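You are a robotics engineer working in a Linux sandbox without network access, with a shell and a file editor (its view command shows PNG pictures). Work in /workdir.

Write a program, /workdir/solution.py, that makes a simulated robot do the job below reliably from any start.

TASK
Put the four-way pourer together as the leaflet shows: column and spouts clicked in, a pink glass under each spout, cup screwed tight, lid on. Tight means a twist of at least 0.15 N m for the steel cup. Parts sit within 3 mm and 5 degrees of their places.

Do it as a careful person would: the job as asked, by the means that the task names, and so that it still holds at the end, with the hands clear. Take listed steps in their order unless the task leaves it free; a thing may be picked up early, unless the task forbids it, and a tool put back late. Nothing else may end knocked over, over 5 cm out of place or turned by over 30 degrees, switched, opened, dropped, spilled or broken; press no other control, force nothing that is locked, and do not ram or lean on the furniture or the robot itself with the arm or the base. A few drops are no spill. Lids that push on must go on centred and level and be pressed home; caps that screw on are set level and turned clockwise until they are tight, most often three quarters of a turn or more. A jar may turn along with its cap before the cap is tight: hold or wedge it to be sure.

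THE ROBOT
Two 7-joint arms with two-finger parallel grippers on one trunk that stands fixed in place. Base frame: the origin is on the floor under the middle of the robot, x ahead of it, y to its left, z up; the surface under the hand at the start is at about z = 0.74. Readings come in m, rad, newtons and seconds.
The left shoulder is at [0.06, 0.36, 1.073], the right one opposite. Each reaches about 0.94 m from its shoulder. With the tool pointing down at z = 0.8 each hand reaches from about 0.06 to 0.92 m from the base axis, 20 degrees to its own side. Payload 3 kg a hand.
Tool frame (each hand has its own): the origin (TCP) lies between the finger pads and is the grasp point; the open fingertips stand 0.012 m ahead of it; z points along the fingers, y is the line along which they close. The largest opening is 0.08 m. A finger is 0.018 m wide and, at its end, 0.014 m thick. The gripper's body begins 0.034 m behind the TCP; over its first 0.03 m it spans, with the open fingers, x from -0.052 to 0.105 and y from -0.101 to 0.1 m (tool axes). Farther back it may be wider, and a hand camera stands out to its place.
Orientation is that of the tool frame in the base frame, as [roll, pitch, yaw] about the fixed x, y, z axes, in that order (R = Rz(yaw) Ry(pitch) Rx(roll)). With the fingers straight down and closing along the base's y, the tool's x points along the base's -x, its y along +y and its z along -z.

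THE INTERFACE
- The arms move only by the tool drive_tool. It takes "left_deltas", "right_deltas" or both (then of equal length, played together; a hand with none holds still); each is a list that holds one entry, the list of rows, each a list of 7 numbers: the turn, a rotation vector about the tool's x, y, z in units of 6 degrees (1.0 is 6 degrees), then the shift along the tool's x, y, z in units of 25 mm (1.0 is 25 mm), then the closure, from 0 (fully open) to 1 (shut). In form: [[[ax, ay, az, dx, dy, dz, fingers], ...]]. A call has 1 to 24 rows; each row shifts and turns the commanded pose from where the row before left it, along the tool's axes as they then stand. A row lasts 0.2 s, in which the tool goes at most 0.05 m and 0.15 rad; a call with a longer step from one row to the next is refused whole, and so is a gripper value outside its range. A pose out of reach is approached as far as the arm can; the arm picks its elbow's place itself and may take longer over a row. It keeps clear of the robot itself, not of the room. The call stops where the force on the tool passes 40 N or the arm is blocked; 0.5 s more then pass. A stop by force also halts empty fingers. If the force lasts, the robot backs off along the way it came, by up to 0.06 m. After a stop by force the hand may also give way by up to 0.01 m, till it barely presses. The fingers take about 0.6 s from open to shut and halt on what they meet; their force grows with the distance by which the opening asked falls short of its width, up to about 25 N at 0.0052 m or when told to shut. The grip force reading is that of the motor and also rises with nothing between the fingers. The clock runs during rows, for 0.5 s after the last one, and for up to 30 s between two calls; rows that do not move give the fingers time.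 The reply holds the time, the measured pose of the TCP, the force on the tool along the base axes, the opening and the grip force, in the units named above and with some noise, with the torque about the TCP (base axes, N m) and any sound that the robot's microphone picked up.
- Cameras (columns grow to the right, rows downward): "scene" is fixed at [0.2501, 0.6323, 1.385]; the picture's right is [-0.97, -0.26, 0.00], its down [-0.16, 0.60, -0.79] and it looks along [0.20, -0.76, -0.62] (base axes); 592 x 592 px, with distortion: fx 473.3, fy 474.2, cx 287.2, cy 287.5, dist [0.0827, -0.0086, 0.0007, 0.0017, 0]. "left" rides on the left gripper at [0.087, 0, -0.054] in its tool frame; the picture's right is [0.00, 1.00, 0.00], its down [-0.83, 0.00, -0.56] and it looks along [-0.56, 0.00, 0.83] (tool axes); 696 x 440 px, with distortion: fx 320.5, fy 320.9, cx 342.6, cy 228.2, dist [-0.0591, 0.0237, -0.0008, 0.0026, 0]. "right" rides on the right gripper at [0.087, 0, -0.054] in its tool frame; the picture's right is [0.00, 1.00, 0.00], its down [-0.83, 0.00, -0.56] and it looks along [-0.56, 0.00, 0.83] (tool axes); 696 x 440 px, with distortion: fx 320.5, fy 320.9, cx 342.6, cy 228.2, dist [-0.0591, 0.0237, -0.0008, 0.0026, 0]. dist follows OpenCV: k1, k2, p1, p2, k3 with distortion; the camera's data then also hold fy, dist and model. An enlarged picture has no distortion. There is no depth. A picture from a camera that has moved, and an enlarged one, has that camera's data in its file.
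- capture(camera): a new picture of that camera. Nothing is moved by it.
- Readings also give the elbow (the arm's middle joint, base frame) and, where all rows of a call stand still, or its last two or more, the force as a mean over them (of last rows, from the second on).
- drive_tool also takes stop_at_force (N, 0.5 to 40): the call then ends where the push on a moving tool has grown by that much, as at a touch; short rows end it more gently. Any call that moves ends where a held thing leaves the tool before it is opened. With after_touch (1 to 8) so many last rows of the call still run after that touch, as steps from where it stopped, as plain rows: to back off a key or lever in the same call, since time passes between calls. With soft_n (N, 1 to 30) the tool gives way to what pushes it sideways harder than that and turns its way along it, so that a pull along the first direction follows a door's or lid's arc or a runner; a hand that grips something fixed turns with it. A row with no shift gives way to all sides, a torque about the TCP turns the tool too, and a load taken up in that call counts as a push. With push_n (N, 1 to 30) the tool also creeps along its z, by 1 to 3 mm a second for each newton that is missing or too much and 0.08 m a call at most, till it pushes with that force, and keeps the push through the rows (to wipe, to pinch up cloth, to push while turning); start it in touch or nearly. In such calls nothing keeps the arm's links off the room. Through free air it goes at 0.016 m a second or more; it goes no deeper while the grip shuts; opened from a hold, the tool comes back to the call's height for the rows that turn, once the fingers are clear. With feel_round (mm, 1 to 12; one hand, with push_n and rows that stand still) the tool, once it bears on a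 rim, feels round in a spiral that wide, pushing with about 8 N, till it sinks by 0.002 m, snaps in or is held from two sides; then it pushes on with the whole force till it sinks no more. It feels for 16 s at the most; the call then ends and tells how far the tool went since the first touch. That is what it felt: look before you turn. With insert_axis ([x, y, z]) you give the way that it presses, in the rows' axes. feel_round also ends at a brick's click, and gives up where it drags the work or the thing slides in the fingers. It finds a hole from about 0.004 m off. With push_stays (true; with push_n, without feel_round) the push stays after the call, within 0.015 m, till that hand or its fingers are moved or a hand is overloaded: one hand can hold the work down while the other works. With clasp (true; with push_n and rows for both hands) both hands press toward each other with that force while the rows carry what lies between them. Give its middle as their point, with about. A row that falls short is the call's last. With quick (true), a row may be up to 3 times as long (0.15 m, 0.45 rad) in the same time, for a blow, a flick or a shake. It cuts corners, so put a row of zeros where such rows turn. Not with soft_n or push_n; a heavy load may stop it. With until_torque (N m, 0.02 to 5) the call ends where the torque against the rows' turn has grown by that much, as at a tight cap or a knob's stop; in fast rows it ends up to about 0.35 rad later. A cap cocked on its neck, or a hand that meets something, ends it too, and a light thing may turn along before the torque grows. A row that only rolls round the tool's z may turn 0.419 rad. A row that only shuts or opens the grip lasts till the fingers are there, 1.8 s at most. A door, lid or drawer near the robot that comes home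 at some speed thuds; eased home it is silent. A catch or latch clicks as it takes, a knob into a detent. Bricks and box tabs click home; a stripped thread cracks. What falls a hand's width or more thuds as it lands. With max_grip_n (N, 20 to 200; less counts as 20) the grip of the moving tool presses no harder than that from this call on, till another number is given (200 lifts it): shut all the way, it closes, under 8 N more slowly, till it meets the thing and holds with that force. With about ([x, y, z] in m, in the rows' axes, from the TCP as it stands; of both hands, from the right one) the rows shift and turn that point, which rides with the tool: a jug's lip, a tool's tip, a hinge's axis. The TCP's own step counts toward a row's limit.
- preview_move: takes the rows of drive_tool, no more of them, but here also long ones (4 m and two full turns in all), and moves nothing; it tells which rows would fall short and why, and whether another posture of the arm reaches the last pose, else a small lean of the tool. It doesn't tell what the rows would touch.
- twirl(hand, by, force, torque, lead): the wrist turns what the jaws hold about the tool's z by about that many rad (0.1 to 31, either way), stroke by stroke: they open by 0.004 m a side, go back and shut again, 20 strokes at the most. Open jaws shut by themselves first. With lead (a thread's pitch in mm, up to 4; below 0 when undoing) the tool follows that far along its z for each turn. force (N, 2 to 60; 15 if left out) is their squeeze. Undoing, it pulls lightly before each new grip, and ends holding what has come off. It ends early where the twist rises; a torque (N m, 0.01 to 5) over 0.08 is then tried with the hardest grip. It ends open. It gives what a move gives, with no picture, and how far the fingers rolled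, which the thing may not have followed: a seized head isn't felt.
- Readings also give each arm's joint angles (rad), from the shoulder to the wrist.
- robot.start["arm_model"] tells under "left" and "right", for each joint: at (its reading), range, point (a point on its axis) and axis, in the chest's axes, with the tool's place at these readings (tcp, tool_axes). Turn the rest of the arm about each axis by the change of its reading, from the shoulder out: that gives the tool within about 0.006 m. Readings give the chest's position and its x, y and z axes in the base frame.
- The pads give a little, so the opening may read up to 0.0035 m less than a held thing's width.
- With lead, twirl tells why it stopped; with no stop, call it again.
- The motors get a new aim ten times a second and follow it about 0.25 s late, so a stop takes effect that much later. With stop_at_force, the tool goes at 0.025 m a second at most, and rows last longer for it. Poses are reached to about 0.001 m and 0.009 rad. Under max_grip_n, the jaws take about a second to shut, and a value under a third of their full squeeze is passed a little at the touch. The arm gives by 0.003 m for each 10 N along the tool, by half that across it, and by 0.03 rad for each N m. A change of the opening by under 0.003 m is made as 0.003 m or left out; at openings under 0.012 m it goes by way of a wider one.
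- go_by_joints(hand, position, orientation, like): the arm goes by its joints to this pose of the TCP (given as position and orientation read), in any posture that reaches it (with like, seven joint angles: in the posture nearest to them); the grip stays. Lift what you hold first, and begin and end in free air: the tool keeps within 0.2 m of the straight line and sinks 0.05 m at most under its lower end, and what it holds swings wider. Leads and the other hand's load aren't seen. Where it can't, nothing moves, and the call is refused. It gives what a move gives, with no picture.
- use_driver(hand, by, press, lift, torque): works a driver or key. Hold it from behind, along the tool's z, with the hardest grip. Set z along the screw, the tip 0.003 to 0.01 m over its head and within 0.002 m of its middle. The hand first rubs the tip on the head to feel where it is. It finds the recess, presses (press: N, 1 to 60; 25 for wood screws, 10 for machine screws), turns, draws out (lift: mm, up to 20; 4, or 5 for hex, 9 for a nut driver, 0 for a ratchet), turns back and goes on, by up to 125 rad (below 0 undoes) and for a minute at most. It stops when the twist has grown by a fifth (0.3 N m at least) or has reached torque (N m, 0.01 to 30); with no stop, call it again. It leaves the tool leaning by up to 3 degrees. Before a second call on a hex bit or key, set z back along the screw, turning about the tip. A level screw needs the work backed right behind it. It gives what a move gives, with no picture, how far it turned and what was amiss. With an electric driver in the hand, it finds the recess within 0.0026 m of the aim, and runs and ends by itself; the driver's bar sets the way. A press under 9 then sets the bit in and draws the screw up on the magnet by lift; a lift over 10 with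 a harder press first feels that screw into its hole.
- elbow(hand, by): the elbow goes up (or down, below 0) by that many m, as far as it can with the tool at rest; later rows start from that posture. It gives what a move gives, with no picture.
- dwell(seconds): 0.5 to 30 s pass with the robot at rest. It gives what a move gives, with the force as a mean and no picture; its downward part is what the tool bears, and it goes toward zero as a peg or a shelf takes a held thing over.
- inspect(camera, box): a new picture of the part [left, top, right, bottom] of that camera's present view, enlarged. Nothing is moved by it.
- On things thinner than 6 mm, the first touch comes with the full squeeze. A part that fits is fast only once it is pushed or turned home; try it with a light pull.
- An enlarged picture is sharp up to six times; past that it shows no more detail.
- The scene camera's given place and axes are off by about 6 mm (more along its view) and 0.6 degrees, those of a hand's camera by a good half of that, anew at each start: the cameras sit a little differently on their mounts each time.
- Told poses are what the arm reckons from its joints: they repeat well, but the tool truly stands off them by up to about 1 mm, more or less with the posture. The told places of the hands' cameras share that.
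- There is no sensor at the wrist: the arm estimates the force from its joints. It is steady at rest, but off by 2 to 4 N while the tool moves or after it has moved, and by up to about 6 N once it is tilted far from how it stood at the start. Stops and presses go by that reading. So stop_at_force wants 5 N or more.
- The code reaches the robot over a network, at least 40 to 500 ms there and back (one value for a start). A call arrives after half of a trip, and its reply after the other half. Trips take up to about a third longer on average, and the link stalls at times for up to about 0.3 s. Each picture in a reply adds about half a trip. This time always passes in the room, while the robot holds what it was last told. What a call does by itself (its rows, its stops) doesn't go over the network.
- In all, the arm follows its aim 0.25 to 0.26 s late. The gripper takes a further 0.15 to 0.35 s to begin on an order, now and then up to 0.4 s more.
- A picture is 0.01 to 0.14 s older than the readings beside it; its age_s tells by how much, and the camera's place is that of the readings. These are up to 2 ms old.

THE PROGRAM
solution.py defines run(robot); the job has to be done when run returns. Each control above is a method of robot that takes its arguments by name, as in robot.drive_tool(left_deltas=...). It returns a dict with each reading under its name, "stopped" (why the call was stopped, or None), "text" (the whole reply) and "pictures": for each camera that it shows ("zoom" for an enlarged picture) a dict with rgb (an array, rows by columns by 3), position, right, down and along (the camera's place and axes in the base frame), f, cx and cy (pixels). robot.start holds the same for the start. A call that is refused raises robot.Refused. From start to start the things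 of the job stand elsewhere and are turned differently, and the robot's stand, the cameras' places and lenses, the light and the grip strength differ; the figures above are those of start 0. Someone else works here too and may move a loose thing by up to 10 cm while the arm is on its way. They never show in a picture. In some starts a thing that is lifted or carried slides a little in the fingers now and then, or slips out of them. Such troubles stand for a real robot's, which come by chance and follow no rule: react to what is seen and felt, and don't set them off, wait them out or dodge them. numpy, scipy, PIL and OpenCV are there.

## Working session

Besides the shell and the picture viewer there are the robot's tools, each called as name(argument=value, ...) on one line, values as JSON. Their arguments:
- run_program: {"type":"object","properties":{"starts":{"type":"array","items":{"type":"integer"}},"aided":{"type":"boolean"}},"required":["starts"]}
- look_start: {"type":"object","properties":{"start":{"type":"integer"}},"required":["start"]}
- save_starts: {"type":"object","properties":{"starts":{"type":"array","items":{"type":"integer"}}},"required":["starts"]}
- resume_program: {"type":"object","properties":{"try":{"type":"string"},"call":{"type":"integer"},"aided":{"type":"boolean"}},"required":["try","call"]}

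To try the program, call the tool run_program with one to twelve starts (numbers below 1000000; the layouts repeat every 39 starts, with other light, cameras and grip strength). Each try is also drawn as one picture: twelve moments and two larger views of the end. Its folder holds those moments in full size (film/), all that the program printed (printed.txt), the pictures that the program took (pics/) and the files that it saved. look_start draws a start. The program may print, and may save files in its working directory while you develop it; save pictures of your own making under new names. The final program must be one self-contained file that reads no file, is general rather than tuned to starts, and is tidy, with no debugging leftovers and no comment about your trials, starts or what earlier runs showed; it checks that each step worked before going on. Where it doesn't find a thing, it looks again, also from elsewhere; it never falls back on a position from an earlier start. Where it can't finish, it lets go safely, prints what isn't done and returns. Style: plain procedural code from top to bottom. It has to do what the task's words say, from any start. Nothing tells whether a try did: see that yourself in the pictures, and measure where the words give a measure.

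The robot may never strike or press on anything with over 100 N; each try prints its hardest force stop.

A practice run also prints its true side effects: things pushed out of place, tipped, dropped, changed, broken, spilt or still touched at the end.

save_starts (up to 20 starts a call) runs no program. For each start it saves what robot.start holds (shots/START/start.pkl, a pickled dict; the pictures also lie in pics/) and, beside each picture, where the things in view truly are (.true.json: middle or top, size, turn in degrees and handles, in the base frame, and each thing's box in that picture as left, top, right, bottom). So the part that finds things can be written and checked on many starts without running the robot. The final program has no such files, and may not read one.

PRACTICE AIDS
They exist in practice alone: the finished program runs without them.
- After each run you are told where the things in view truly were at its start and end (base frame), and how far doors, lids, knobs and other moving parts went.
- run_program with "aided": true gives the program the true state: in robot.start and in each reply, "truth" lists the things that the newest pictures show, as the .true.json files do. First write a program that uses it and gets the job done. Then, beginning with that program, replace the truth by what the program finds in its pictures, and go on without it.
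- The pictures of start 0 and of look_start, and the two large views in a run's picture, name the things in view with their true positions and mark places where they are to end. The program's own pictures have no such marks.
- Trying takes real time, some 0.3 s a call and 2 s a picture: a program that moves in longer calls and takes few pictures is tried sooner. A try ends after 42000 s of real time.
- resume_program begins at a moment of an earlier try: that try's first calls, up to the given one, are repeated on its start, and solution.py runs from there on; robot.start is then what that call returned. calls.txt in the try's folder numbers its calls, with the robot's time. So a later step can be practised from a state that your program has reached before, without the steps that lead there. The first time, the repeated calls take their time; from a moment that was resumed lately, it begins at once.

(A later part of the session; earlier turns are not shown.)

```bash
cd /workdir/dev; cat src/40_edges* src/45_look*
```

```text
# ---------------------------------------------------------------- fitting shapes to pictures

def make_view(picture, camera, screens=()):
    """A picture with its camera's pose, its edge tensor and the things that stand before the lens."""
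    tone = cv2.GaussianBlur(np.sqrt(np.asarray(picture["rgb"], np.float32) + 4), (0, 0), 0.9)
    grey = tone.mean(axis=2, keepdims=True)
    tone = grey + 2 * cv2.GaussianBlur(tone - grey, (0, 0), 1.0)
    across = cv2.Scharr(tone, cv2.CV_32F, 1, 0, scale=1 / 32)
    down = cv2.Scharr(tone, cv2.CV_32F, 0, 1, scale=1 / 32)
    tensor = np.dstack([(across * across + down * down).mean(axis=2),
                        (across * across - down * down).mean(axis=2),
                        (2 * across * down).mean(axis=2)])
    return {"rgb": np.asarray(picture["rgb"]), "tensor": tensor, "camera": camera, "screens": list(screens),
            "faint": 6 * float(np.median(tensor[..., 0])) + 0.03 ** 2,
            "focal": np.array([picture["f"], picture.get("fy", picture["f"])]),
            "centre": np.array([picture["cx"], picture["cy"]]) - PIXEL_MIDDLE,
            "lens": np.array(picture.get("dist", np.zeros(5)), float)}


def project(view, points):
    """Pixels and depths of base-frame points, and whether they fall in the picture."""
    local = apply(inv(view["camera"]), points)
    depth = np.maximum(local[..., 2], 1e-3)
    x, y = local[..., 0] / depth, local[..., 1] / depth
    k1, k2, p1, p2, k3 = view["lens"]
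    r2 = np.minimum(x * x + y * y, 3.0)
    gain = 1 + r2 * (k1 + r2 * (k2 + r2 * k3))
    bent = np.stack([x * gain + 2 * p1 * x * y + p2 * (r2 + 2 * x * x),
                     y * gain + 2 * p2 * x * y + p1 * (r2 + 2 * y * y)], axis=-1)
    pixels = bent * view["focal"] + view["centre"]
    size = np.array(view["rgb"].shape[1::-1])
    shown = (pixels > 2).all(axis=-1) & (pixels < size - 3).all(axis=-1) & (r2 < 3.0) & (depth > 0.01)
    return pixels, depth, shown


def sample(image, pixels):
    """The image at a two-dimensional array of pixels."""
    return cv2.remap(image, pixels.astype(np.float32), None, cv2.INTER_LINEAR)


def hidden_by(form, pose, points, eye, grow):
    """Which points the solids, grown by so much, hide from the eye."""
    back = inv(pose)
    start = apply(back, points)
    ray = apply(back, eye) - start + 1e-12
    hidden = np.zeros(len(points), bool)
    if norm(np.cross(form["middle"] - start, unit(ray)), axis=1).min(initial=9) > form["radius"] + grow:
        return hidden
    for solid in form["solids"]:
        cuts = np.array([solid["low"] - grow - start, solid["high"] + grow - start]) / ray
        enter = np.maximum(cuts.min(axis=0).max(axis=1), 0)
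        leave = np.minimum(cuts.max(axis=0).min(axis=1), 1)
        hit = enter < leave
        if "radii" in solid and hit.any():
            slope = np.diff(solid["radii"])[0] / (solid["high"][2] - solid["low"][2])
            radius = solid["radii"][0] + grow + slope * (start[:, 2] - solid["low"][2])
            a = (ray[:, :2] ** 2).sum(axis=1) - (slope * ray[:, 2]) ** 2
            b = (ray[:, :2] * start[:, :2]).sum(axis=1) - radius * slope * ray[:, 2]
            c = (start[:, :2] ** 2).sum(axis=1) - radius ** 2
            at = np.array([enter, leave, np.clip(-b / (a + 1e-15), enter, leave)])
            hit &= (a * at * at + 2 * b * at + c).min(axis=0) < 0
        hidden |= hit
    return hidden


def outline(form, eye):
    """The wires' samples together with the flanks of the round solids, as seen from the eye."""
    points, ways = [form["points"]], [form["ways"]]
    for solid in form["solids"]:
        if "radii" not in solid:
            continue
        bottom, top = solid["low"][2], solid["high"][2]
        at_eye = solid["radii"][0] + np.diff(solid["radii"])[0] * (eye[2] - bottom) / (top - bottom)
        if abs(at_eye) >= norm(eye[:2]):
            continue
        count = max(1, int((top - bottom) / form["spacing"]))
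        for side in (-1, 1):
            angle = np.arctan2(eye[1], eye[0]) + side * np.arccos(at_eye / norm(eye[:2]))
            ends = np.c_[np.outer(solid["radii"], [np.cos(angle), np.sin(angle)]), [bottom, top]]
            points.append(ends[0] + np.outer((np.arange(count) + 0.5) / count, ends[1] - ends[0]))
            ways.append(np.tile(unit(ends[1] - ends[0]), (count, 1)))
    return np.vstack(points), np.vstack(ways)


def edge_profiles(form, pose, view, reach, screens):
    """The picture's edge strength across each visible edge sample, out to reach (m) on both sides."""
    eye = view["camera"][:3, 3]
    points, ways = outline(form, apply(inv(pose), eye))
    points, ways = apply(pose, points), ways @ pose[:3, :3].T
    keep = project(view, points)[2] & (norm(np.cross(ways, unit(points - eye)), axis=1) > 0.3)
    points, ways = points[keep], ways[keep]
    keep = np.ones(len(points), bool) if form["clear"] else ~hidden_by(form, pose, points, eye, -0.2 * MM)
    for other, place in list(screens) + view["screens"]:
        if not other["clear"]:
            keep &= ~hidden_by(other, place, points + 4 * MM * unit(eye - points), eye, 0.8 * MM)
    points, ways = points[keep], ways[keep]
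    if len(points) < 6:
        return None
    pixels, depth, _ = project(view, points)
    along = unit(project(view, points + 1e-4 * ways)[0] - pixels)
    normal = along[:, ::-1] * [-1, 1]
    pull = np.stack([((project(view, points + 1e-4 * axis)[0] - pixels) * normal).sum(axis=1) / 1e-4
                     for axis in np.eye(3)], axis=1)
    scale = view["focal"][0] / np.median(depth)
    half = int(np.ceil(reach * scale)) + 2
    offsets = np.arange(-half, half + 0.1, 0.5)
    track = pixels[:, None] + offsets[:, None] * normal[:, None]
    stride = np.clip(0.3 * form["spacing"] * scale, 0.7, 2.0)
    tensor = np.mean([sample(view["tensor"], track + k * stride * along[:, None]) for k in (-1, 0, 1)], axis=0)
    double = np.c_[normal[:, 0] ** 2 - normal[:, 1] ** 2, 2 * normal[:, 0] * normal[:, 1]]
    aligned = (tensor[..., 1:] * double[:, None]).sum(axis=2)
    strength = gaussian_filter1d(np.sqrt(np.maximum(tensor[..., 0] + aligned, 0) / 2), 1.0, axis=1)
    credit = np.maximum(aligned, 0) / (tensor[..., 0] + view["faint"])
    before, here, after = strength[:, :-2], strength[:, 1:-1], strength[:, 2:]
    is_peak = (here > before) & (here >= after)
    between = np.where(is_peak, 0.25 * (before - after) / np.minimum(before - 2 * here + after, -1e-9), 0)
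    return {"slopes": np.c_[np.cross(points - pose[:3, 3], pull), pull], "scale": scale, "half": half,
            "peak_at": offsets[1:-1] + between, "credit": credit[:, 1:-1] * is_peak,
            "strength": here * is_peak, "pixels": pixels, "normal": normal}


def best_jump(profiles, freedom, reach):
    """The step, within reach and the freedom given, that lays most samples on edges."""
    slopes = np.vstack([p["slopes"] / p["scale"] for p in profiles]) @ freedom
    span = np.minimum(2.5, 0.8 * reach / (np.abs(slopes).max(axis=0) + 1e-9))
    trials = np.random.default_rng(0).uniform(-1, 1, (900, len(span))) * span
    trials[:300] *= np.linspace(0, 1, 300)[:, None]
    total = np.zeros(len(trials))
    for p in profiles:
        width = max(1.0, 0.12 * reach * p["scale"])
        smooth = gaussian_filter1d(maximum_filter1d(p["credit"], 2 * int(1.5 * width) + 1, axis=1), 1.5 * width, axis=1)
        smooth = np.pad(smooth, ((0, 0), (1, 1)))
        index = np.clip(np.rint(2 * (trials @ (p["slopes"] @ freedom).T + p["half"])), 0, 4 * p["half"])
        total += smooth[np.arange(len(smooth)), index.astype(int)].sum(axis=1)
    return freedom @ trials[np.argmax(total / len(slopes) - 0.004 * (trials ** 2).sum(axis=1))]


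def matches(profile, step, tolerance):
    """For each sample after the step: how far off its likeliest edge is (pixels), and its weight."""
    miss = profile["peak_at"] - (profile["slopes"] @ step)[:, None]
    weight = profile["credit"] * np.exp(-0.5 * (miss / max(0.8, tolerance * profile["scale"])) ** 2)
    rows, best = np.arange(len(miss)), (weight * np.sqrt(profile["strength"])).argmax(axis=1)
    return miss[rows, best], weight[rows, best]


def fit(form, guess, views, freedom, reach, screens=(), tolerance=0.2 * MM):
    """Lay a shape on the edges in the views. The columns of freedom are the likely steps from the guess.

    Returns the pose and the share of its visible edges that the pictures bear out.
    """
    pose, share = guess, 0.0
    undo = np.linalg.pinv(freedom)
    while True:
        last = reach <= 4 * tolerance
        profiles = [edge_profiles(form, pose, view, reach, screens) for view in views]
        profiles = [p for p in profiles if p]
        if not profiles:
            return pose, 0.0
        step = np.zeros(6) if reach < 1.5 * MM or last else best_jump(profiles, freedom, reach)
        so_far = undo @ step_between(guess, pose)
        slack = max(tolerance, 0.15 * reach)
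        for _ in range(5):
            stiffness, drive, weights = np.eye(len(so_far)), -so_far - undo @ step, []
            for p in profiles:
                miss, weight = matches(p, step, slack)
                weights.append(weight)
                slopes = p["slopes"] @ freedom
                weighed = slopes.T * weight / (3 * max(0.8, slack * p["scale"]) ** 2)
                stiffness += weighed @ slopes
                drive += weighed @ miss
            step = step + freedom @ np.linalg.solve(stiffness, drive)
            share = float(np.concatenate(weights).sum() / max(sum(map(len, weights)), 40))
        pose = nudged(pose, step)
        if last:
            return pose, share
        reach *= 0.45


def leeway(turns, shifts, pose=None):
    """Likely steps for fit(): turns (degrees) and shifts (mm) along the axes of a pose or of the base."""
    sizes = np.r_[np.radians(turns), MM * np.array(shifts)]
    axes = np.eye(3) if pose is None else pose[:3, :3]
    return (np.kron(np.eye(2), axes) * sizes)[:, sizes > 0]


# ---------------------------------------------------------------- looking

def look(job, hand, focus=None):
    """A picture from a hand's camera: the whole view, or enlarged to hold the focus points."""
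    tool = tool_pose(job, hand)
    camera = tool @ job["mount"][hand]
    if focus is None:
        picture = job["robot"].capture(camera=hand)["pictures"][hand]
    else:
        whole = dict(job["optics"][hand], camera=camera)
        size = np.array(whole["rgb"].shape[1::-1])
        pixels = np.clip(project(whole, focus)[0], 0, size)
        extent = size * np.clip((np.ptp(pixels, axis=0) / size).max(), 0.25, 0.8)
        corner = np.clip((pixels.min(axis=0) + pixels.max(axis=0) - extent) / 2, 0, size - extent)
        window = [int(value) for value in np.r_[corner, corner + extent]]
        picture = job["robot"].inspect(camera=hand, box=window)["pictures"]["zoom"]
    held = screens_of(thing for thing in job["things"] if thing["hand"] == hand)
    return make_view(picture, camera, [(finger_shape(job["reading"][hand + "_width"]), tool)] + held)


def around(points, margin):
    """The points, each spread out by a margin: a focus for look()."""
    return (np.atleast_2d(points)[:, None] + margin * np.r_[np.eye(3), -np.eye(3)]).reshape(-1, 3)


def points_of(thing):
    return apply(thing["pose"], outline(SHAPES[thing["kind"]], np.ones(3))[0])


def middle_of(thing):
    return apply(thing["pose"], SHAPES[thing["kind"]]["middle"])


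def core_of(thing):
    """The middle of a thing's bulkiest solid."""
    solid = SHAPES[thing["kind"]]["solids"][BULK.get(thing["kind"], 0)]
    return apply(thing["pose"], (solid["low"] + solid["high"]) / 2)


def of_kind(things, kind):
    return [thing for thing in things if thing["kind"] == kind]


def screens_of(things):
    return [(SHAPES[thing["kind"]], thing["pose"]) for thing in things if thing["kind"] != "table"]


def viewing_pose(job, hand, point, distance, yaw, slant):
    """The tool pose whose camera looks at a point, so many degrees off straight down."""
    camera = shift(*point) @ turn("z", yaw) @ turn("y", -slant) @ DOWN @ turn("z", 90) @ shift(z=-distance)
    return camera @ inv(job["mount"][hand])


def out_of_sight(job, hand, tools, points, things):
    """For each tool pose, whether one of the things stands between its camera and the point."""
    eyes = (tools @ job["mount"][hand])[:, :3, 3]
    beads = (points + [0, 0, 6 * MM] + unit(eyes - points) * np.geomspace(0.008, 0.16, 16)[:, None, None]).swapaxes(0, 1)
    opaque = [thing for thing in things if not SHAPES[thing["kind"]]["clear"]]
    return gaps(np.dstack([beads, np.zeros(beads.shape[:2])]), opaque).min(axis=0) < 2 * MM


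def go_and_look(job, point, distance, focus=None):
    """A list with a view of a point from above, by the hand that gets there best; empty if none does."""
    things, slants, choices = obstacles(job), np.repeat([0, 12, 24, 36], 12), []
    for hand in HANDS:
        tools = np.array([viewing_pose(job, hand, point, distance, 30 * i, slant) for i, slant in enumerate(slants)])
        costs = rate_poses(job, hand, tools, FULL_OPENING, things, 30 * MM) + slants / 30 \
            + 2 * out_of_sight(job, hand, tools, point, things) + 2 * bool(held_by(job, hand)) \
            + abs(point[1] - WAITING[hand][1, 3]) + 0.3 * (apart(job["aim"][hand], WAITING[hand]) < 5 * MM)
        choices.append((costs.min(), hand, tools[costs.argmin()]))
    cost, hand, tool = min(choices)
    if np.isinf(cost):
        return []
    call_up(job, hand)
    travel(job, hand, tool)
    return [look(job, hand, focus)]


def refit(job, thing, views, narrow, wide):
    """Fit a thing close to where it is thought to be, unless it fits clearly better farther off."""
    form, screens = SHAPES[thing["kind"]], screens_of(obstacles(job, thing))
    near = fit(form, thing["pose"], views, narrow, 5 * MM, screens)
    far = fit(form, thing["pose"], views, wide, 20 * MM, screens)
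    log("    refit", thing["kind"], near[1], st(thing["pose"], far[0]), far[1]) if differ(near[0], far[0]) or far[1] > near[1] + 0.04 else 0
    return far if far[1] > near[1] + 0.1 else near


def move_along(job, thing, pose):
    """Give a thing a new pose; what forms one piece with it goes along."""
    change, piece = pose @ inv(thing["pose"]), thing["home"] or thing["kind"]
    for other in job["things"]:
        if other is thing or piece in ("foot", "rack") and piece in (other["home"], other["kind"]):
            other["pose"] = change @ other["pose"]


def sight(job, base, views):
    """Correct the pose of what a part is to go on, from close views."""
    spin = 1.5 if base["kind"] in ("foot", "rack", "cross") else 0
    pose, share = refit(job, base, views, leeway((0, 0, spin), (2, 2, 1)), leeway((0, 0, 3 * spin), (8, 8, 1)))
    log("  seen", base["kind"], st(base["pose"], pose), share, told(job, base, pose))
    if share < GLIMPSED:
        job["foot_known"] = False
        raise RuntimeError("the %s isn't where it was" % base["kind"])
    move_along(job, base, pose)


def calibrate(job, hand, thing):
    """Find how a hand's camera sits on its mount, from the way one thing looks from several sides."""
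    call_up(job, hand)
    tools = np.array([viewing_pose(job, hand, middle_of(thing), 0.28, yaw, slant)
                      for yaw in range(0, 360, 15) for slant in (5, 25, 40)])
    tools = tools[rate_poses(job, hand, tools, FULL_OPENING, obstacles(job), 30 * MM) < 1.0]
    chosen = [0]
    while len(chosen) < 5:
        chosen.append(norm(tools[:, None, :3, :3] - tools[chosen, :3, :3], axis=(2, 3)).min(axis=1).argmax())
    tools = tools[chosen]
    sightings = []
    for tool in tools[np.argsort(solve_arm(job, hand, tools)[0][:, 6])]:
        travel(job, hand, tool)
        view = look(job, hand, around(points_of(thing), 15 * MM))
        pose, share = fit(SHAPES[thing["kind"]], thing["pose"], [view], leeway((1, 1, 1.5), (7, 7, 5)), 20 * MM,
                          screens_of(obstacles(job, thing)))
        log("cal", st(thing["pose"], pose), share)
        if share > 0.45:
            sightings.append((view["camera"], inv(view["camera"]) @ pose))
    if len(sightings) < 4:
        raise RuntimeError("the %s camera can't be calibrated on the %s" % (hand, thing["kind"]))

    def misfit(steps):
        mount, pose = nudged(np.eye(4), steps[:6]), nudged(thing["pose"], steps[6:])
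        errors = [step_between(pose, camera @ mount @ seen) for camera, seen in sightings] + [0.2 * steps[:6]]
        return (np.array(errors) * [0.15, 0.15, 0.2, 1, 1, 1] / MM).ravel()[:-3]

    result = least_squares(misfit, np.zeros(12), loss="soft_l1", f_scale=0.5)
    log("mount", hand, np.degrees(result.x[:3]), result.x[3:6] / MM, result.fun.std(), np.abs(result.fun).max())
    if np.abs(result.fun).max() > 2:
        raise RuntimeError("the views of the %s disagree" % thing["kind"])
    job["mount"][hand] = job["mount"][hand] @ nudged(np.eye(4), result.x[:6])
    thing["pose"] = levelled(nudged(thing["pose"], result.x[6:]))


def levelled(pose):
    return shift(*pose[:3, 3]) @ turn("z", heading_of(pose[:3, 0]))
```

```bash
cd /workdir/dev; cat src/50_find* src/55_stock*
```

```text
# ---------------------------------------------------------------- searching the pictures

def resting(kind, tilt):
    """How a thing lies at a tilt on a level top, with its middle over the origin."""
    pose = turn("y", tilt)
    if kind in FURNITURE:
        return pose
    lowest = min(apply(pose, hull_of(solid))[:, 2].min() for solid in SHAPES[kind]["solids"])
    return shift(-apply(pose, SHAPES[kind]["middle"])[0], 0, -lowest) @ pose


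def pixels_of(view, points):
    return np.rint(np.clip(project(view, points)[0], -9000, 9000)).astype(np.int32)


def covered(view, screens, grow):
    """The pixels that the screens, grown by so much, take up in a view."""
    mask = np.zeros(view["rgb"].shape[:2], np.uint8)
    for form, pose in screens:
        for solid in form["solids"]:
            cv2.fillConvexPoly(mask, cv2.convexHull(pixels_of(view, apply(pose, hull_of(solid, grow)))), 1)
    return mask > 0


def bare_top(view, things):
    """The pixels in which a view shows the table's top, if that is known, and none of the things."""
    mask = np.ones(view["rgb"].shape[:2], np.uint8)
    for table in of_kind(things, "table"):
        mask = cv2.fillPoly(0 * mask, [pixels_of(view, apply(table["pose"], 0.99 * SHAPES["table"]["points"]))], 1)
    return (mask > 0) & ~covered(view, view["screens"] + screens_of(things), 2.5 * MM)


def tints(view, bare):
    """A view's colours as logarithms, less those of the bare top."""
    light = np.log(cv2.GaussianBlur(view["rgb"].astype(np.float32), (0, 0), 2) + 8)
    return light - (np.median(light[bare], axis=0) if bare.any() else 0)


def pinkness(views, glasses, things):
    """For each glass, how much redder it looks than the table round it."""
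    sums, weights = np.zeros((2, len(glasses)))
    for view in views:
        top = bare_top(view, [thing for thing in things if not SHAPES[thing["kind"]]["clear"]])
        bare = bare_top(view, things + glasses)
        red = tints(view, bare) @ [1, -1, 0]
        for i, glass in enumerate(glasses):
            inside = top & covered(view, screens_of([glass]), -3 * MM)
            outside = bare & covered(view, screens_of([glass]), 35 * MM)
            if min(inside.sum(), outside.sum()) > 100:
                sums[i] += inside.sum() * (np.median(red[inside]) - 0.5 * np.median(red[outside]))
                weights[i] += inside.sum()
    return sums / np.maximum(weights, 1)


def make_chart(views, low, high, cell, things):
    """A grid over a level top, and what each view shows beside the known things: edges and dark or steely spots."""
    layers = []
    for view in views:
        bare = bare_top(view, things)
        tint = tints(view, bare)
        dark = cv2.morphologyEx(tint.max(axis=2), cv2.MORPH_BLACKHAT, np.ones((31, 31)))
        spots = np.clip(dark / 0.7 + tint @ [-2, -2, 4], 0, 1)
        normals = view["tensor"][..., 1:] / (view["tensor"][..., :1] + 2 * view["faint"])
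        layers.append((np.dstack([normals, spots, bare]) * bare[..., None]).astype(np.float32))
    size = 4 * np.ceil((np.array(high[:2]) - low[:2]) / cell / 4).astype(int)
    return {"views": views, "layers": layers, "corner": np.array(low), "size": size, "cell": cell, "plans": {}}


def plan_at(chart, height):
    """The chart's layers, laid on a level plane and averaged. Edge normals come as doubled angles."""
    if height not in chart["plans"]:
        rows, columns = chart["size"]
        x, y = (np.mgrid[:rows:4, :columns:4] + 1.5) * chart["cell"]
        points = np.dstack([x, y, np.full_like(x, height)]) + chart["corner"]
        total = np.zeros((4, rows, columns), np.float32)
        for view, layers in zip(chart["views"], chart["layers"]):
            pixels = project(view, points)[0]
            ahead = unit(project(view, points + [MM, 0, 0])[0] - pixels)
            fine = cv2.resize(np.dstack([pixels, ahead]).astype(np.float32), (columns, rows))
            seen = sample(layers, fine[..., :2])
            normals = (seen[..., 0] - 1j * seen[..., 1]) * (fine[..., 2] + 1j * fine[..., 3]) ** 2
            total += [normals.real, normals.imag, seen[..., 2], seen[..., 3]]
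        chart["plans"][height] = [cv2.GaussianBlur(part / (total[3] + 0.3), (0, 0), 0.6) for part in total[:3]]
    return chart["plans"][height]


def likely_poses(chart, kind, rest, headings, count):
    """The poses, turned and shifted from a rest pose, at which a shape agrees best with the chart."""
    form, eye, cell = SHAPES[kind], np.array([0, 0, 3.0]), chart["cell"]
    points, ways = outline(form, apply(inv(rest), eye))
    points, ways = apply(rest, points), ways @ rest[:3, :3].T
    keep = np.flatnonzero((np.abs(ways[:, 2]) < 0.9) & ~hidden_by(form, rest, points, eye, -0.2 * MM))
    keep = keep[::len(keep) // 90 + 1]
    normals = -(unit(ways[keep, :2]) @ [1, 1j]) ** 2 / len(keep)
    marks = [(point, normal, 0) for point, normal in zip(points[keep], normals)]
    if kind in BULK:
        bulk = apply(rest, hull_of(form["solids"][BULK[kind]]))
        marks += [(point, 0, 0.3 / len(bulk)) for point in (bulk + bulk.mean(axis=0)) / 2]
    margin, (rows, columns) = int(norm(points, axis=1).max() / cell) + 2, chart["size"]
    scores = np.zeros((len(headings), rows, columns), np.float32)
    for point, normal, spot in marks:
        plan = [np.pad(part, margin) for part in plan_at(chart, round(point[2] / cell / 3) * 3 * cell)]
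        for score, spin in zip(scores, np.exp(1j * np.radians(headings))):
            at = np.round(spin * complex(*point[:2]) / cell) + margin * (1 + 1j)
            for part, weight in zip(plan, ((normal * spin ** 2).real, (normal * spin ** 2).imag, spot)):
                if weight:
                    cv2.scaleAdd(part[int(at.real):, int(at.imag):][:rows, :columns], weight, score, score)
    peaks = np.argwhere((scores == maximum_filter(scores, (3, 7, 7), mode="wrap")) & (scores > 0.1))
    peaks = peaks[np.argsort(-scores[tuple(peaks.T)])[:count]]
    return [(shift(*chart["corner"] + cell * np.array([i, j, 0])) @ turn("z", headings[h]) @ rest, scores[h, i, j])
            for h, i, j in peaks]




# ---------------------------------------------------------------- taking stock

OVERVIEW = {"left": [(0.5, 0.2), (0.66, 0.05)], "right": [(0.5, -0.3), (0.68, -0.22)]}
TOUR = [(-0.21, 0.29), (0.05, 0.29), (0.05, 0), (-0.21, 0), (-0.21, -0.27), (0.08, -0.27)]
# The ways that parts come to rest, likeliest first: kind, tilt, and the step of the headings to try (degrees).
RESTS = [("cross", 0, 2.5), ("lid", 0, 360), ("glass", 0, 360), ("cup", 73, 8), ("cup", 0, 360), ("spout", 91, 15),
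         ("cup", 90, 8), ("glass", 87, 8), ("column", 90, 4), ("column", 0, 15), ("spout", 180, 360)]
PINK = 0.018


def new_thing(kind, pose, home=None):
    return {"kind": kind, "pose": pose, "home": home, "hand": None}


def wander(job):
    """A small offset of the viewpoints, another one after each trouble."""
    return 0.06 * np.sign(job["troubles"]) * turn("z", 137 * job["troubles"])[:3, 0]


def search(chart, kind, tilt, headings, count, things):
    """Likely things of a kind in a chart, best first, with their scores; none lies within another."""
    cell, found = chart["cell"], []
    freedom = leeway((0, 0, np.ptp(headings) / len(headings)), (cell / MM, cell / MM, 0))
    for guess, score in likely_poses(chart, kind, resting(kind, tilt), headings, count):
        thing = new_thing(kind, guess)
        if kind in FURNITURE or not overlaps(thing, things + found):
            thing["pose"], share = fit(SHAPES[kind], guess, chart["views"], freedom, 5 * (cell - MM),
                                       screens_of(things), cell - 1.3 * MM)
            found.append(dict(thing, score=score + share))
    log("search", kind, tilt, [round(100 * thing["score"]) for thing in found])
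    return sorted(found, key=lambda thing: -thing["score"])


def overlaps(thing, things):
    return gaps(np.r_[core_of(thing), 4 * MM][None, None], [t for t in things if t["kind"] != "table"]).min() < 0


def survey(job):
    """Find the table, the leaflet, the rack and the foot, and calibrate the cameras on the last two."""
    views = []
    for hand, spots in OVERVIEW.items():
        call_up(job, hand)
        for spot in spots:
            travel(job, hand, viewing_pose(job, hand, np.r_[spot, TABLE_TOP] + wander(job) / 2, 0.5, 0, 15))
            views.append(look(job, hand))
    chart = make_chart(views, (0.1, -0.75, TABLE_TOP), (1.3, 0.5), 4 * MM, [])
    things = []
    for kind, tilt, headings in [("table", 0, np.arange(-6, 7)), ("leaflet", -60, np.arange(-36, 37, 1.5)),
                                 ("rack", 0, np.arange(-45, 46, 3)), ("foot", 0, np.arange(0, 90, 3))]:
        found = search(chart, kind, tilt, headings, 3, things)
        if not found or found[0]["score"] < 0.6:
            raise RuntimeError("the %s is not to be seen" % kind)
        things.append(found[0])
    job["things"] = things
    table, _, rack, foot = things
    calibrate(job, "right", foot)
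    calibrate(job, "left", rack)
    table["pose"][2, 3] = (foot["pose"][2, 3] + rack["pose"][2, 3]) / 2
    job["surveyed"] = True


def examine(job, thing, hand=None):
    """Look closely at a likely thing, settle which way it lies, and tell whether it is there."""
    form, core = SHAPES[thing["kind"]], core_of(thing)
    focus = around(core, form["radius"] + 20 * MM)
    views = [look(job, hand, focus)] if hand else go_and_look(job, core, 0.3, focus)
    spins = range(0, 360, 20) if 20 < tilt_of(thing["pose"]) < 160 else [0]
    fits = [fit(form, shift(*core) @ turn("z", spin) @ shift(*-core) @ thing["pose"], views,
                leeway((0, 0, 6), (4, 4, 0)), 14 * MM, screens_of(obstacles(job, thing)), 0.3 * MM) for spin in spins]
    log("examine", thing["kind"], core, st(thing["pose"], max(fits, key=lambda found: found[1])[0]), np.sort([f[1] for f in fits])[::-1][:5], told(job, thing, max(fits, key=lambda found: found[1])[0]))
    thing["pose"], share = max(fits, key=lambda found: found[1])
    return share > SEEN


def missing(job, kind):
    return WANTED[kind] - len(of_kind(job["things"], kind))


def find_loose(job, views, kind, tilt, step, top):
    """Add the missing things of a kind that rest at a tilt on a top."""
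    things = obstacles(job)
    corners = apply(top["pose"], hull_of(SHAPES[top["kind"]]["solids"][0]))
    low = np.r_[corners.min(axis=0)[:2] - 10 * MM, corners[:, 2].max()]
    chart = make_chart(views, low, corners.max(axis=0), 2 * MM, things if kind in BULK else of_kind(things, "leaflet"))
    found = search(chart, kind, tilt, np.arange(0, 360 if tilt else 90, step), 7 * WANTED[kind], things)
    if kind == "glass":
        found = [glass for glass in found if glass["score"] > 0.75]
        redness = pinkness(views, found, things)
        log("pink", np.sort(redness)[::-1] * 1000)
        for i in np.argsort(-redness):
            if redness[i] > PINK and missing(job, kind) and (tilt == 0 or examine(job, found[i])):
                job["things"].append(found[i])
            elif tilt == 0 and top["kind"] == "table":
                job["things"].append(dict(found[i], kind="spare"))
        return
    for thing in found[:missing(job, kind) + 2]:
        if missing(job, kind) and thing["score"] > 0.5 and examine(job, thing) and not overlaps(thing, obstacles(job)):
            job["things"].append(thing)


def find_foot(job):
    """Look for the foot round where it was, and set the pourer there."""
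    foot, reach = job["things"][3], np.array([0.24, 0.24, 0])
    middle = foot["pose"][:3, 3]
    views = sum((go_and_look(job, middle + wander(job) + [0, y, 0], 0.42) for y in (-0.07, 0.07)), [])
    chart = make_chart(views, middle - reach, middle + reach, 2 * MM, of_kind(job["things"], "leaflet"))
    found = search(chart, "foot", 0, heading_of(foot["pose"][:, 0]) + np.arange(-44, 46, 2), 3, [])
    if not found or found[0]["score"] < 0.6:
        raise RuntimeError("the foot is not to be seen")
    log("foot", st(foot["pose"], found[0]["pose"]))
    move_along(job, foot, found[0]["pose"])
    job["foot_known"] = True


def take_stock(job):
    """Look the table over and find every part that isn't held or built in."""
    table, _, rack, foot = job["things"][:4]
    views = sum((go_and_look(job, apply(table["pose"], np.r_[spot, 0]) + wander(job), 0.37) for spot in TOUR), [])
    job["things"][4:] = [thing for thing in job["things"][4:] if thing["hand"] or thing["home"] == "foot"]
    for kind in WANTED:
        for place in rack_places(job, kind) + seats_for(job, kind):
            thing = new_thing(kind, place["pose"], "rack" if place["home"] == "rack" else None)
            share = fit(SHAPES[kind], place["pose"], views, leeway((0, 0, 0), (1, 1, 1)), 3 * MM,
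                        screens_of(obstacles(job)), 0.7 * MM)[1]
            log("nest", kind, share)
            if missing(job, kind) and share > 0.25 and examine(job, thing):
                job["things"].append(thing)
    for top in (table, foot, rack):
        for kind, tilt, step in RESTS:
            if missing(job, kind) or (kind, tilt) == ("glass", 0) and top is table:
                find_loose(job, views, kind, tilt, step, top)
    lacking = [kind for kind in WANTED if missing(job, kind)]
    if lacking:
        raise RuntimeError("not found: " + ", ".join(lacking))
```

```bash
cd /workdir/dev; cat src/60_plan* src/70_handle*
```

```text
# ---------------------------------------------------------------- choosing places and grips

# For each part: what it sits on, where (mm), how far above that it first meets it (mm), and how far the grip may lean.
SEATS = {"column": ("foot", [(0, 0, 22.3)], 20, 12),
         "glass": ("foot", [(x, y, 14) for x, y in OUTLETS], 8, 45),
         "cross": ("column", [(0, 0, 88)], 23, 12),
         "cup": ("cross", [(0, 0, 12)], 11, 3),
         "spout": ("cross", [(x, y, -7) for x, y in OUTLETS], 19, 25),
         "lid": ("cup", [(0, 0, 62)], 8, 12)}
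RACKED = {"column": [(30, 0, 5.5)], "spout": [(x, y, 6.5) for x, y in RACK_HOLES]}
RACK_DROP = 6
GIRTH = {"column": 24, "glass": 44.5, "cross": 26, "cup": 56, "spout": 18, "lid": 15.5}
SPREAD = 12 * MM
CARRY_COST = 3


def next_kind(job):
    """The kind of part that the leaflet asks for next."""
    built = [thing["kind"] for thing in job["things"] if thing["home"] == "foot"]
    return next((kind for kind, count in WANTED.items() if built.count(kind) < count), None)


def places_on(job, kind, base_kind, spots, entry, lean, home):
    """The places for a kind of part on a base that no such part has yet."""
    base = of_kind(job["things"], base_kind)[0]
    poses = [base["pose"] @ shift(*MM * np.array(spot)) for spot in spots]
    taken = [thing["pose"] for thing in of_kind(job["things"], kind) if thing["home"] == home]
    return [{"pose": pose, "base": base, "entry": entry * MM, "lean": lean, "home": home}
            for pose in poses if all(apart(pose, other) > 10 * MM for other in taken)]


def seats_for(job, kind):
    return places_on(job, kind, *SEATS[kind], "foot") if kind == next_kind(job) else []


def rack_places(job, kind, above=0):
    return places_on(job, kind, "rack", [(x, y, z + above) for x, y, z in RACKED.get(kind, [])], 19 - above, 180, "rack")


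def table_places(job, thing, tilt):
    """Places to rest a thing at a tilt, on the emptiest spots of the table that the arms reach well."""
    table, kind = job["things"][0], thing["kind"]
    spots = apply(table["pose"], np.mgrid[-0.29:0.1:0.02, -0.39:0.4:0.02, :1].reshape(3, -1).T)
    others = np.vstack([points_of(other)[::4] for other in obstacles(job, table, thing)])
    room = np.minimum(norm(spots[:, None, :2] - others[:, :2], axis=2).min(axis=1), 0.16)
    merit = np.where(room > SHAPES[kind]["radius"] + 15 * MM, room - 0.1 * norm(spots[:, :2] - [0.5, 0], axis=1), -1)
    headings = range(0, 360, 30) if tilt else [0] if kind in ROUND else [0, 30, 60]
    places = []
    while merit.max() > -1 and len(places) < 6 * len(headings):
        spot = spots[merit.argmax()]
        merit[norm(spots - spot, axis=1) < 0.11] = -1
        places += [{"pose": shift(*spot) @ turn("z", heading) @ resting(kind, tilt), "base": table, "entry": 0,
                    "lean": 180, "home": None} for heading in headings]
    return places


def grips_for(kind):
    """The ways to hold a part: the tool's pose in the part's frame, the width between the fingers, and a cost."""
    grips = []
    for lean in np.unique(np.outer([-1, 1], [0, 10, 20, 30, 45, 60, 75, 90, 105])).tolist():
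        slant = abs(lean)
        spots = {"column": [(0, 80, 0)], "glass": [(0, 54 - slant / 8, 0)], "cup": [(0, 58 - slant / 10, 0)],
                 "cross": [(x, 15.5 + slant / 20, cost) for x, cost in ((28, 0), (-28, 0.5), (44, 2)) if slant <= 30],
                 "spout": [(7.5 * np.sign(lean) * (slant >= 30), 35 - slant / 13, 0)],
                 "lid": [(0, 25.5 + slant / 20, 0)] * (slant <= 45)}[kind]
        grips += [{"tool": shift(x * MM, 0, z * MM) @ turn("y", lean) @ DOWN, "width": GIRTH[kind] * MM,
                   "doubt": 4 * MM, "cost": cost + slant / 40} for x, z, cost in spots]
    return grips


def rough_grips(thing):
    """Grips from straight above that close any way round, to fetch a part that lies tight against something."""
    grips, points = [], points_of(thing)
    for heading in range(0, 360, 5):
        for aside in (-5, -2.5, 0, 2.5, 5):
            tool = shift(*core_of(thing)) @ turn("z", heading) @ DOWN @ shift(aside * MM, 0, -6.5 * MM)
            local = apply(inv(tool), points)
            span = local[np.abs(local[:, 0]) < 13 * MM, 1]
            grips.append({"tool": inv(thing["pose"]) @ tool @ shift(y=(span.min() + span.max()) / 2),
                          "width": 4 * MM * round(np.ptp(span) / MM / 4), "doubt": np.ptp(span) - 6 * MM,
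                          "cost": abs(aside) / 2})
    return grips


def alike(kind, pose):
    """The poses in which a part looks just the same and has its y level."""
    if not 20 < tilt_of(pose) < 160:
        return np.array([pose @ turn("z", angle) for angle in np.arange(0, 360, 22.5 if kind in ROUND else 90)])
    angle = heading_of(pose[2, :2])
    angle = angle if kind in ROUND else 90 * round(angle / 90)
    return np.array([pose @ turn("z", angle), pose @ turn("z", angle + 180)])


def rate_holds(job, hand, thing, places, grips):
    """For each place and grip: the least cost of holding the thing there, and its pose for that."""
    things, form = obstacles(job, thing), SHAPES[thing["kind"]]
    options = [alike(thing["kind"], place["pose"]) for place in places]
    holds = [(i, j, pose) for i, place in enumerate(places) for j, grip in enumerate(grips)
             if 180 - tilt_of(grip["tool"]) <= place["lean"] for pose in options[i] if pose[2] @ grip["tool"][:, 2] < -0.4]
    costs, poses = np.full((len(places), len(grips)), np.inf), np.zeros((len(places), len(grips), 4, 4))
    for width in {grips[j]["width"] for _, j, _ in holds}:
        some = [hold for hold in holds if grips[hold[1]]["width"] == width]
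        tools = np.array([pose @ grips[j]["tool"] for _, j, pose in some])
        middles = np.array([apply(pose, form["middle"]) for _, _, pose in some])
        rated = rate_poses(job, hand, tools, width + SPREAD, things, 0.5 * MM, HOVER) \
            + 3 * out_of_sight(job, hand, shift(z=HOVER / 2) @ tools, middles, things)
        for (i, j, pose), cost in zip(some, rated):
            if cost < costs[i, j]:
                costs[i, j], poses[i, j] = cost, pose
    return costs, poses


def plan_carry(job, thing, grips, goals, stops=()):
    """The first carry of the cheapest way to one of the goals, with new grips at the stops; None if there is none."""
    if not goals:
        return None
    places = [{"pose": thing["pose"], "lean": 180}] + list(goals) + list(stops)
    if thing["hand"]:
        grips = grips + [{"tool": inv(thing["in_hand"]), "width": thing["width"], "cost": 0}]
    ways, costs, poses = [], [], []
    for hand in HANDS:
        taking, taken = rate_holds(job, hand, thing, places[:1], grips)
        if thing["hand"]:
            taking[0] = [0 if hand == thing["hand"] and grip is grips[-1] else np.inf for grip in grips]
        useful = np.flatnonzero(np.isfinite(taking[0]) | bool(stops))
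        putting, put = rate_holds(job, hand, thing, places[1:], [grips[j] for j in useful])
        ways += [(hand, grips[j]) for j in useful]
        costs.append(np.r_[taking[:, useful], putting] + [(grips[j]["cost"] + CARRY_COST) / 2 for j in useful])
        poses.append(np.r_[taken[:, useful], put])
    costs, poses = np.hstack(costs), np.hstack(poses)
    carries = (costs[:, None] + costs[None]).min(axis=2, initial=np.inf)
    to_go = np.full(len(places), np.inf)
    to_go[1:1 + len(goals)] = 0
    for _ in range(2):
        to_go[1:] = np.minimum(to_go, (carries + to_go).min(axis=1))[1:]
    best = (carries[0] + to_go).argmin()
    if np.isinf(carries[0, best] + to_go[best]):
        return None
    way = (costs[0] + costs[best]).argmin()
    return {"cost": carries[0, best] + to_go[best], "thing": thing, "hand": ways[way][0], "grip": ways[way][1],
            "from": poses[0, way], "to": dict(places[best], pose=poses[best, way])}


def can_take(job, thing, grips):
    return any(np.isfinite(rate_holds(job, hand, thing, [dict(thing, lean=180)], grips)[0]).any() for hand in HANDS)


def plan_move(job, thing):
    """The next carry that gets a part to its seat, if that is due, or else stands it ready."""
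    kind, grips = thing["kind"], grips_for(thing["kind"])
    if not thing["hand"] and not can_take(job, thing, grips):
        return plan_carry(job, thing, rough_grips(thing), table_places(job, thing, 91)) if kind == "spout" else None
    stops = table_places(job, thing, 91 if kind == "spout" else 0)
    goals = seats_for(job, kind) or rack_places(job, kind, RACK_DROP) or stops
    plan = plan_carry(job, thing, grips, goals)
    if plan and plan["cost"] < (16 if kind == "spout" else 10):
        return plan
    return plan_carry(job, thing, grips, goals, stops + (table_places(job, thing, 73) if kind == "cup" else []))


def choose_carry(job):
    """What to carry next. Lying parts are stood up early, while the pourer is low enough to reach them."""
    due = next_kind(job)
    loose = [thing for thing in job["things"] if thing["kind"] in WANTED and thing["home"] != "foot"]
    held = [thing for thing in loose if thing["hand"]]
    lying = [thing for thing in loose if tilt_of(thing["pose"]) > 20 and due != "column"]
    for thing in held or sorted(lying, key=lambda t: apart(t["pose"], job["things"][3]["pose"])) + of_kind(loose, due):
        plan = plan_move(job, thing)
        if plan:
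            return plan
    for thing in sorted(loose, key=lambda t: min(apart(t["pose"], other["pose"]) for other in of_kind(loose, due))):
        if not held and thing["kind"] != due and not thing["home"]:
            plan = plan_move(job, thing)
            if plan and apart(plan["from"], plan["to"]["pose"]) > 0.08:
                return plan
    raise RuntimeError("there is no way to carry the %s" % (held[0]["kind"] if held else due))


# ---------------------------------------------------------------- handling the parts

CLICKS = ("column", "spout")
PUSHES = (14, 22, 30, 30)
TIGHT = 0.22


def pick_up(job, plan):
    thing, hand, grip = plan["thing"], plan["hand"], plan["grip"]
    thing.update(pose=plan["from"], home=None)
    log("PICK", thing["kind"], hand, plan["cost"], "lean", round(180 - tilt_of(grip["tool"])), "tilt", round(180 - tilt_of(thing["pose"] @ grip["tool"])), grip["width"], core_of(thing), "to", plan["to"]["base"]["kind"])
    call_up(job, hand)
    set_fingers(job, hand, FULL_OPENING)
    travel(job, hand, shift(z=HOVER) @ thing["pose"] @ grip["tool"])
    if not examine(job, thing, hand):
        lose(job, thing, "isn't where it was")
    if differ(thing["pose"], plan["from"]):
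        return
    set_fingers(job, hand, grip["width"] + SPREAD)
    align(job, hand, shift(z=HOVER / 2) @ thing["pose"] @ grip["tool"])
    if drive(job, hand, thing["pose"] @ grip["tool"], touch=8) and differ(job["aim"][hand], thing["pose"] @ grip["tool"]):
        lose(job, thing, "has something in the hand's way")
    if abs(set_fingers(job, hand, 0) + MM - grip["width"]) > grip["doubt"]:
        log("width", job["reading"][hand + "_width"])
        lose(job, thing, "wasn't between the fingers")
    thing.update(hand=hand, in_hand=inv(tool_pose(job, hand)) @ thing["pose"], width=grip["width"], misses=0)
    thing["in_hand"] = shift(y=inv(grip["tool"])[1, 3] - thing["in_hand"][1, 3]) @ thing["in_hand"]
    drive(job, hand, shift(z=50 * MM) @ job["aim"][hand], stride=12 * MM)
    log("  lifted", job["reading"][hand + "_width"], job["reading"][hand + "_gripper_force"])


def has_slid(job, thing, views):
    """Correct where a thing sits in the fingers, and tell whether that has changed much."""
    tool, before = tool_pose(job, thing["hand"]), thing["in_hand"]
    views = [dict(view, screens=view["screens"][:1]) for view in views]
    eye = job["mount"][thing["hand"]][:3, 3] - apply(before, SHAPES[thing["kind"]]["middle"])
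    facing = tool @ turn("y", -np.degrees(np.arctan2(eye[2], eye[0])))
    pose, share = refit(job, thing, views, leeway((0, 1, 0), (0, 0.3, 1), facing), leeway((0, 6, 0), (5, 0.3, 5), tool))
    log("  inhand", st(before, inv(tool) @ pose), share, told(job, thing, pose))
    if share > GLIMPSED:
        thing.update(pose=pose, in_hand=inv(tool) @ pose)
    return differ(before, thing["in_hand"])


def press(job, hand, force, **options):
    """Push straight down for a while, then ease off."""
    reply = play(job, hand, np.zeros((14, 6)), push_n=force, insert_axis=(-tool_pose(job, hand)[2, :3]).tolist(), **options)
    log("    force", reply[hand + "_wrist_force"])
    align(job, hand, tool_pose(job, hand))


def seat(job, thing, goal, place):
    """Lower a held part into its place, feeling for it if need be, and tell whether it got there."""
    hand, kind = thing["hand"], thing["kind"]
    deep = goal[2, 3] + (8 if (kind, place["home"]) == ("cup", "foot") else 4.5) * MM
    job["snapped"] = False
    drive(job, hand, shift(z=-2 * MM) @ goal @ inv(thing["in_hand"]), stride=2 * MM, touch=7)
    log("  down", st(goal, thing["pose"]), job["reading"][hand + "_wrist_force"])
    if thing["pose"][2, 3] > deep and place["home"]:
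        press(job, hand, 8, feel_round=4)
        log("  felt", st(goal, thing["pose"]), job["reading"][hand + "_wrist_force"])
    if place["home"] == "foot" and (kind == "lid" or kind in CLICKS and thing["pose"][2, 3] < deep):
        for force in PUSHES:
            if not job["snapped"]:
                press(job, hand, force, soft_n=2)
        log("  pressed", st(goal, thing["pose"]), job["snapped"])
        return job["snapped"] or kind == "lid" and thing["pose"][2, 3] < goal[2, 3] + 2 * MM
    return thing["pose"][2, 3] < deep


def screw_tight(job, hand, cup):
    for _ in range(3):
        reply = take_reading(job, hand, job["robot"].twirl(hand=hand, by=20, force=15, torque=TIGHT, lead=1.25))
        if "torque asked for" in (reply["stopped"] or ""):
            return
    lose(job, cup, "doesn't get tight")


def put_down(job, plan):
    thing, hand, place = plan["thing"], plan["hand"], plan["to"]
    base, spot = place["base"], inv(place["base"]["pose"]) @ place["pose"]
    log(" PUT", thing["kind"], base["kind"], plan["cost"], "tilt", round(180 - tilt_of(place["pose"] @ plan["grip"]["tool"])), place["pose"][:3, 3])
    aside = shift(y=45 * MM * (base["kind"] == "column"))
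    call_up(job, hand)
    travel(job, hand, shift(z=place["entry"] + 18 * MM) @ place["pose"] @ inv(thing["in_hand"]) @ aside)
    focus = np.r_[around(points_of(thing), 5 * MM), around(place["pose"][:3, 3], 25 * MM)]
    views = [look(job, hand), look(job, hand, focus)]
    if has_slid(job, thing, views):
        return
    if place["home"]:
        sight(job, base, views)
    goal = base["pose"] @ spot
    align(job, hand, shift(z=place["entry"] + 4 * MM) @ goal @ inv(thing["in_hand"]))
    if not seat(job, thing, goal, place):
        raise RuntimeError("the %s doesn't go into its place" % thing["kind"])
    thing.update(hand=None, pose=shift(z=-RACK_DROP * MM * (place["home"] == "rack")) @ goal)
    if (thing["kind"], place["home"]) == ("cup", "foot"):
        screw_tight(job, hand, thing)
    thing["home"] = place["home"]
    set_fingers(job, hand, thing["width"] + SPREAD)
    drive(job, hand, shift(z=HOVER) @ job["aim"][hand], stride=20 * MM)
    if place["home"] == "foot" and thing["kind"] in CLICKS + ("cup",):
        return
    if not examine(job, thing, hand) or place["home"] and apart(thing["pose"], goal) > 3 * MM:
        lose(job, thing, "didn't stay where it was put")


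# ---------------------------------------------------------------- the job

MOST_TROUBLES = 5
MOST_CARRIES = 60


def back_off(job):
    """After a trouble: empty fingers open, and both hands rise clear."""
    for hand in HANDS:
        if not held_by(job, hand):
            set_fingers(job, hand, job["reading"][hand + "_width"] + SPREAD)
        if tool_pose(job, hand)[2, 3] < TABLE_TOP + 0.24:
            drive(job, hand, shift(z=HOVER) @ tool_pose(job, hand), touch=15)


def run(robot):
    job = {"robot": robot, "reading": robot.start, "things": [], "troubles": 0, "surveyed": False, "snapped": False, "foot_known": True,
           "ill_tried": {hand: [] for hand in HANDS}, "bound_for": ("left", WAITING["left"]),
           "closure": dict.fromkeys(HANDS, 0.0), "mount": dict.fromkeys(HANDS, CAMERA_MOUNT),
           "optics": {hand: make_view(robot.start["pictures"][hand], None) for hand in HANDS}}
    job["aim"] = {hand: tool_pose(job, hand) for hand in HANDS}
    job["waiting"] = {hand: solve_arm(job, hand, WAITING[hand][None])[0] for hand in HANDS}
    for _ in range(2 * MOST_CARRIES):
        if not next_kind(job) or job["troubles"] > MOST_TROUBLES:
            break
        log(checkpoint(job))
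        try:
            if job.pop("upset", False):
                back_off(job)
            if not job["surveyed"]:
                survey(job)
            if not job["foot_known"]:
                find_foot(job)
            if any(missing(job, kind) for kind in WANTED):
                take_stock(job)
            plan = choose_carry(job)
            if plan["thing"]["hand"]:
                put_down(job, plan)
            else:
                pick_up(job, plan)
        except (RuntimeError, robot.Refused) as trouble:
            print("Trouble:", trouble)
            log("TROUBLE", trouble)
            job["ill_tried"][job["bound_for"][0]].append(job["bound_for"][1])
            job.update(troubles=job["troubles"] + 1, upset=True)
    for hand in HANDS:
        call_up(job, hand)
    print("The pourer is complete." if not next_kind(job) else "Not done: the %s and all after it." % next_kind(job))
```

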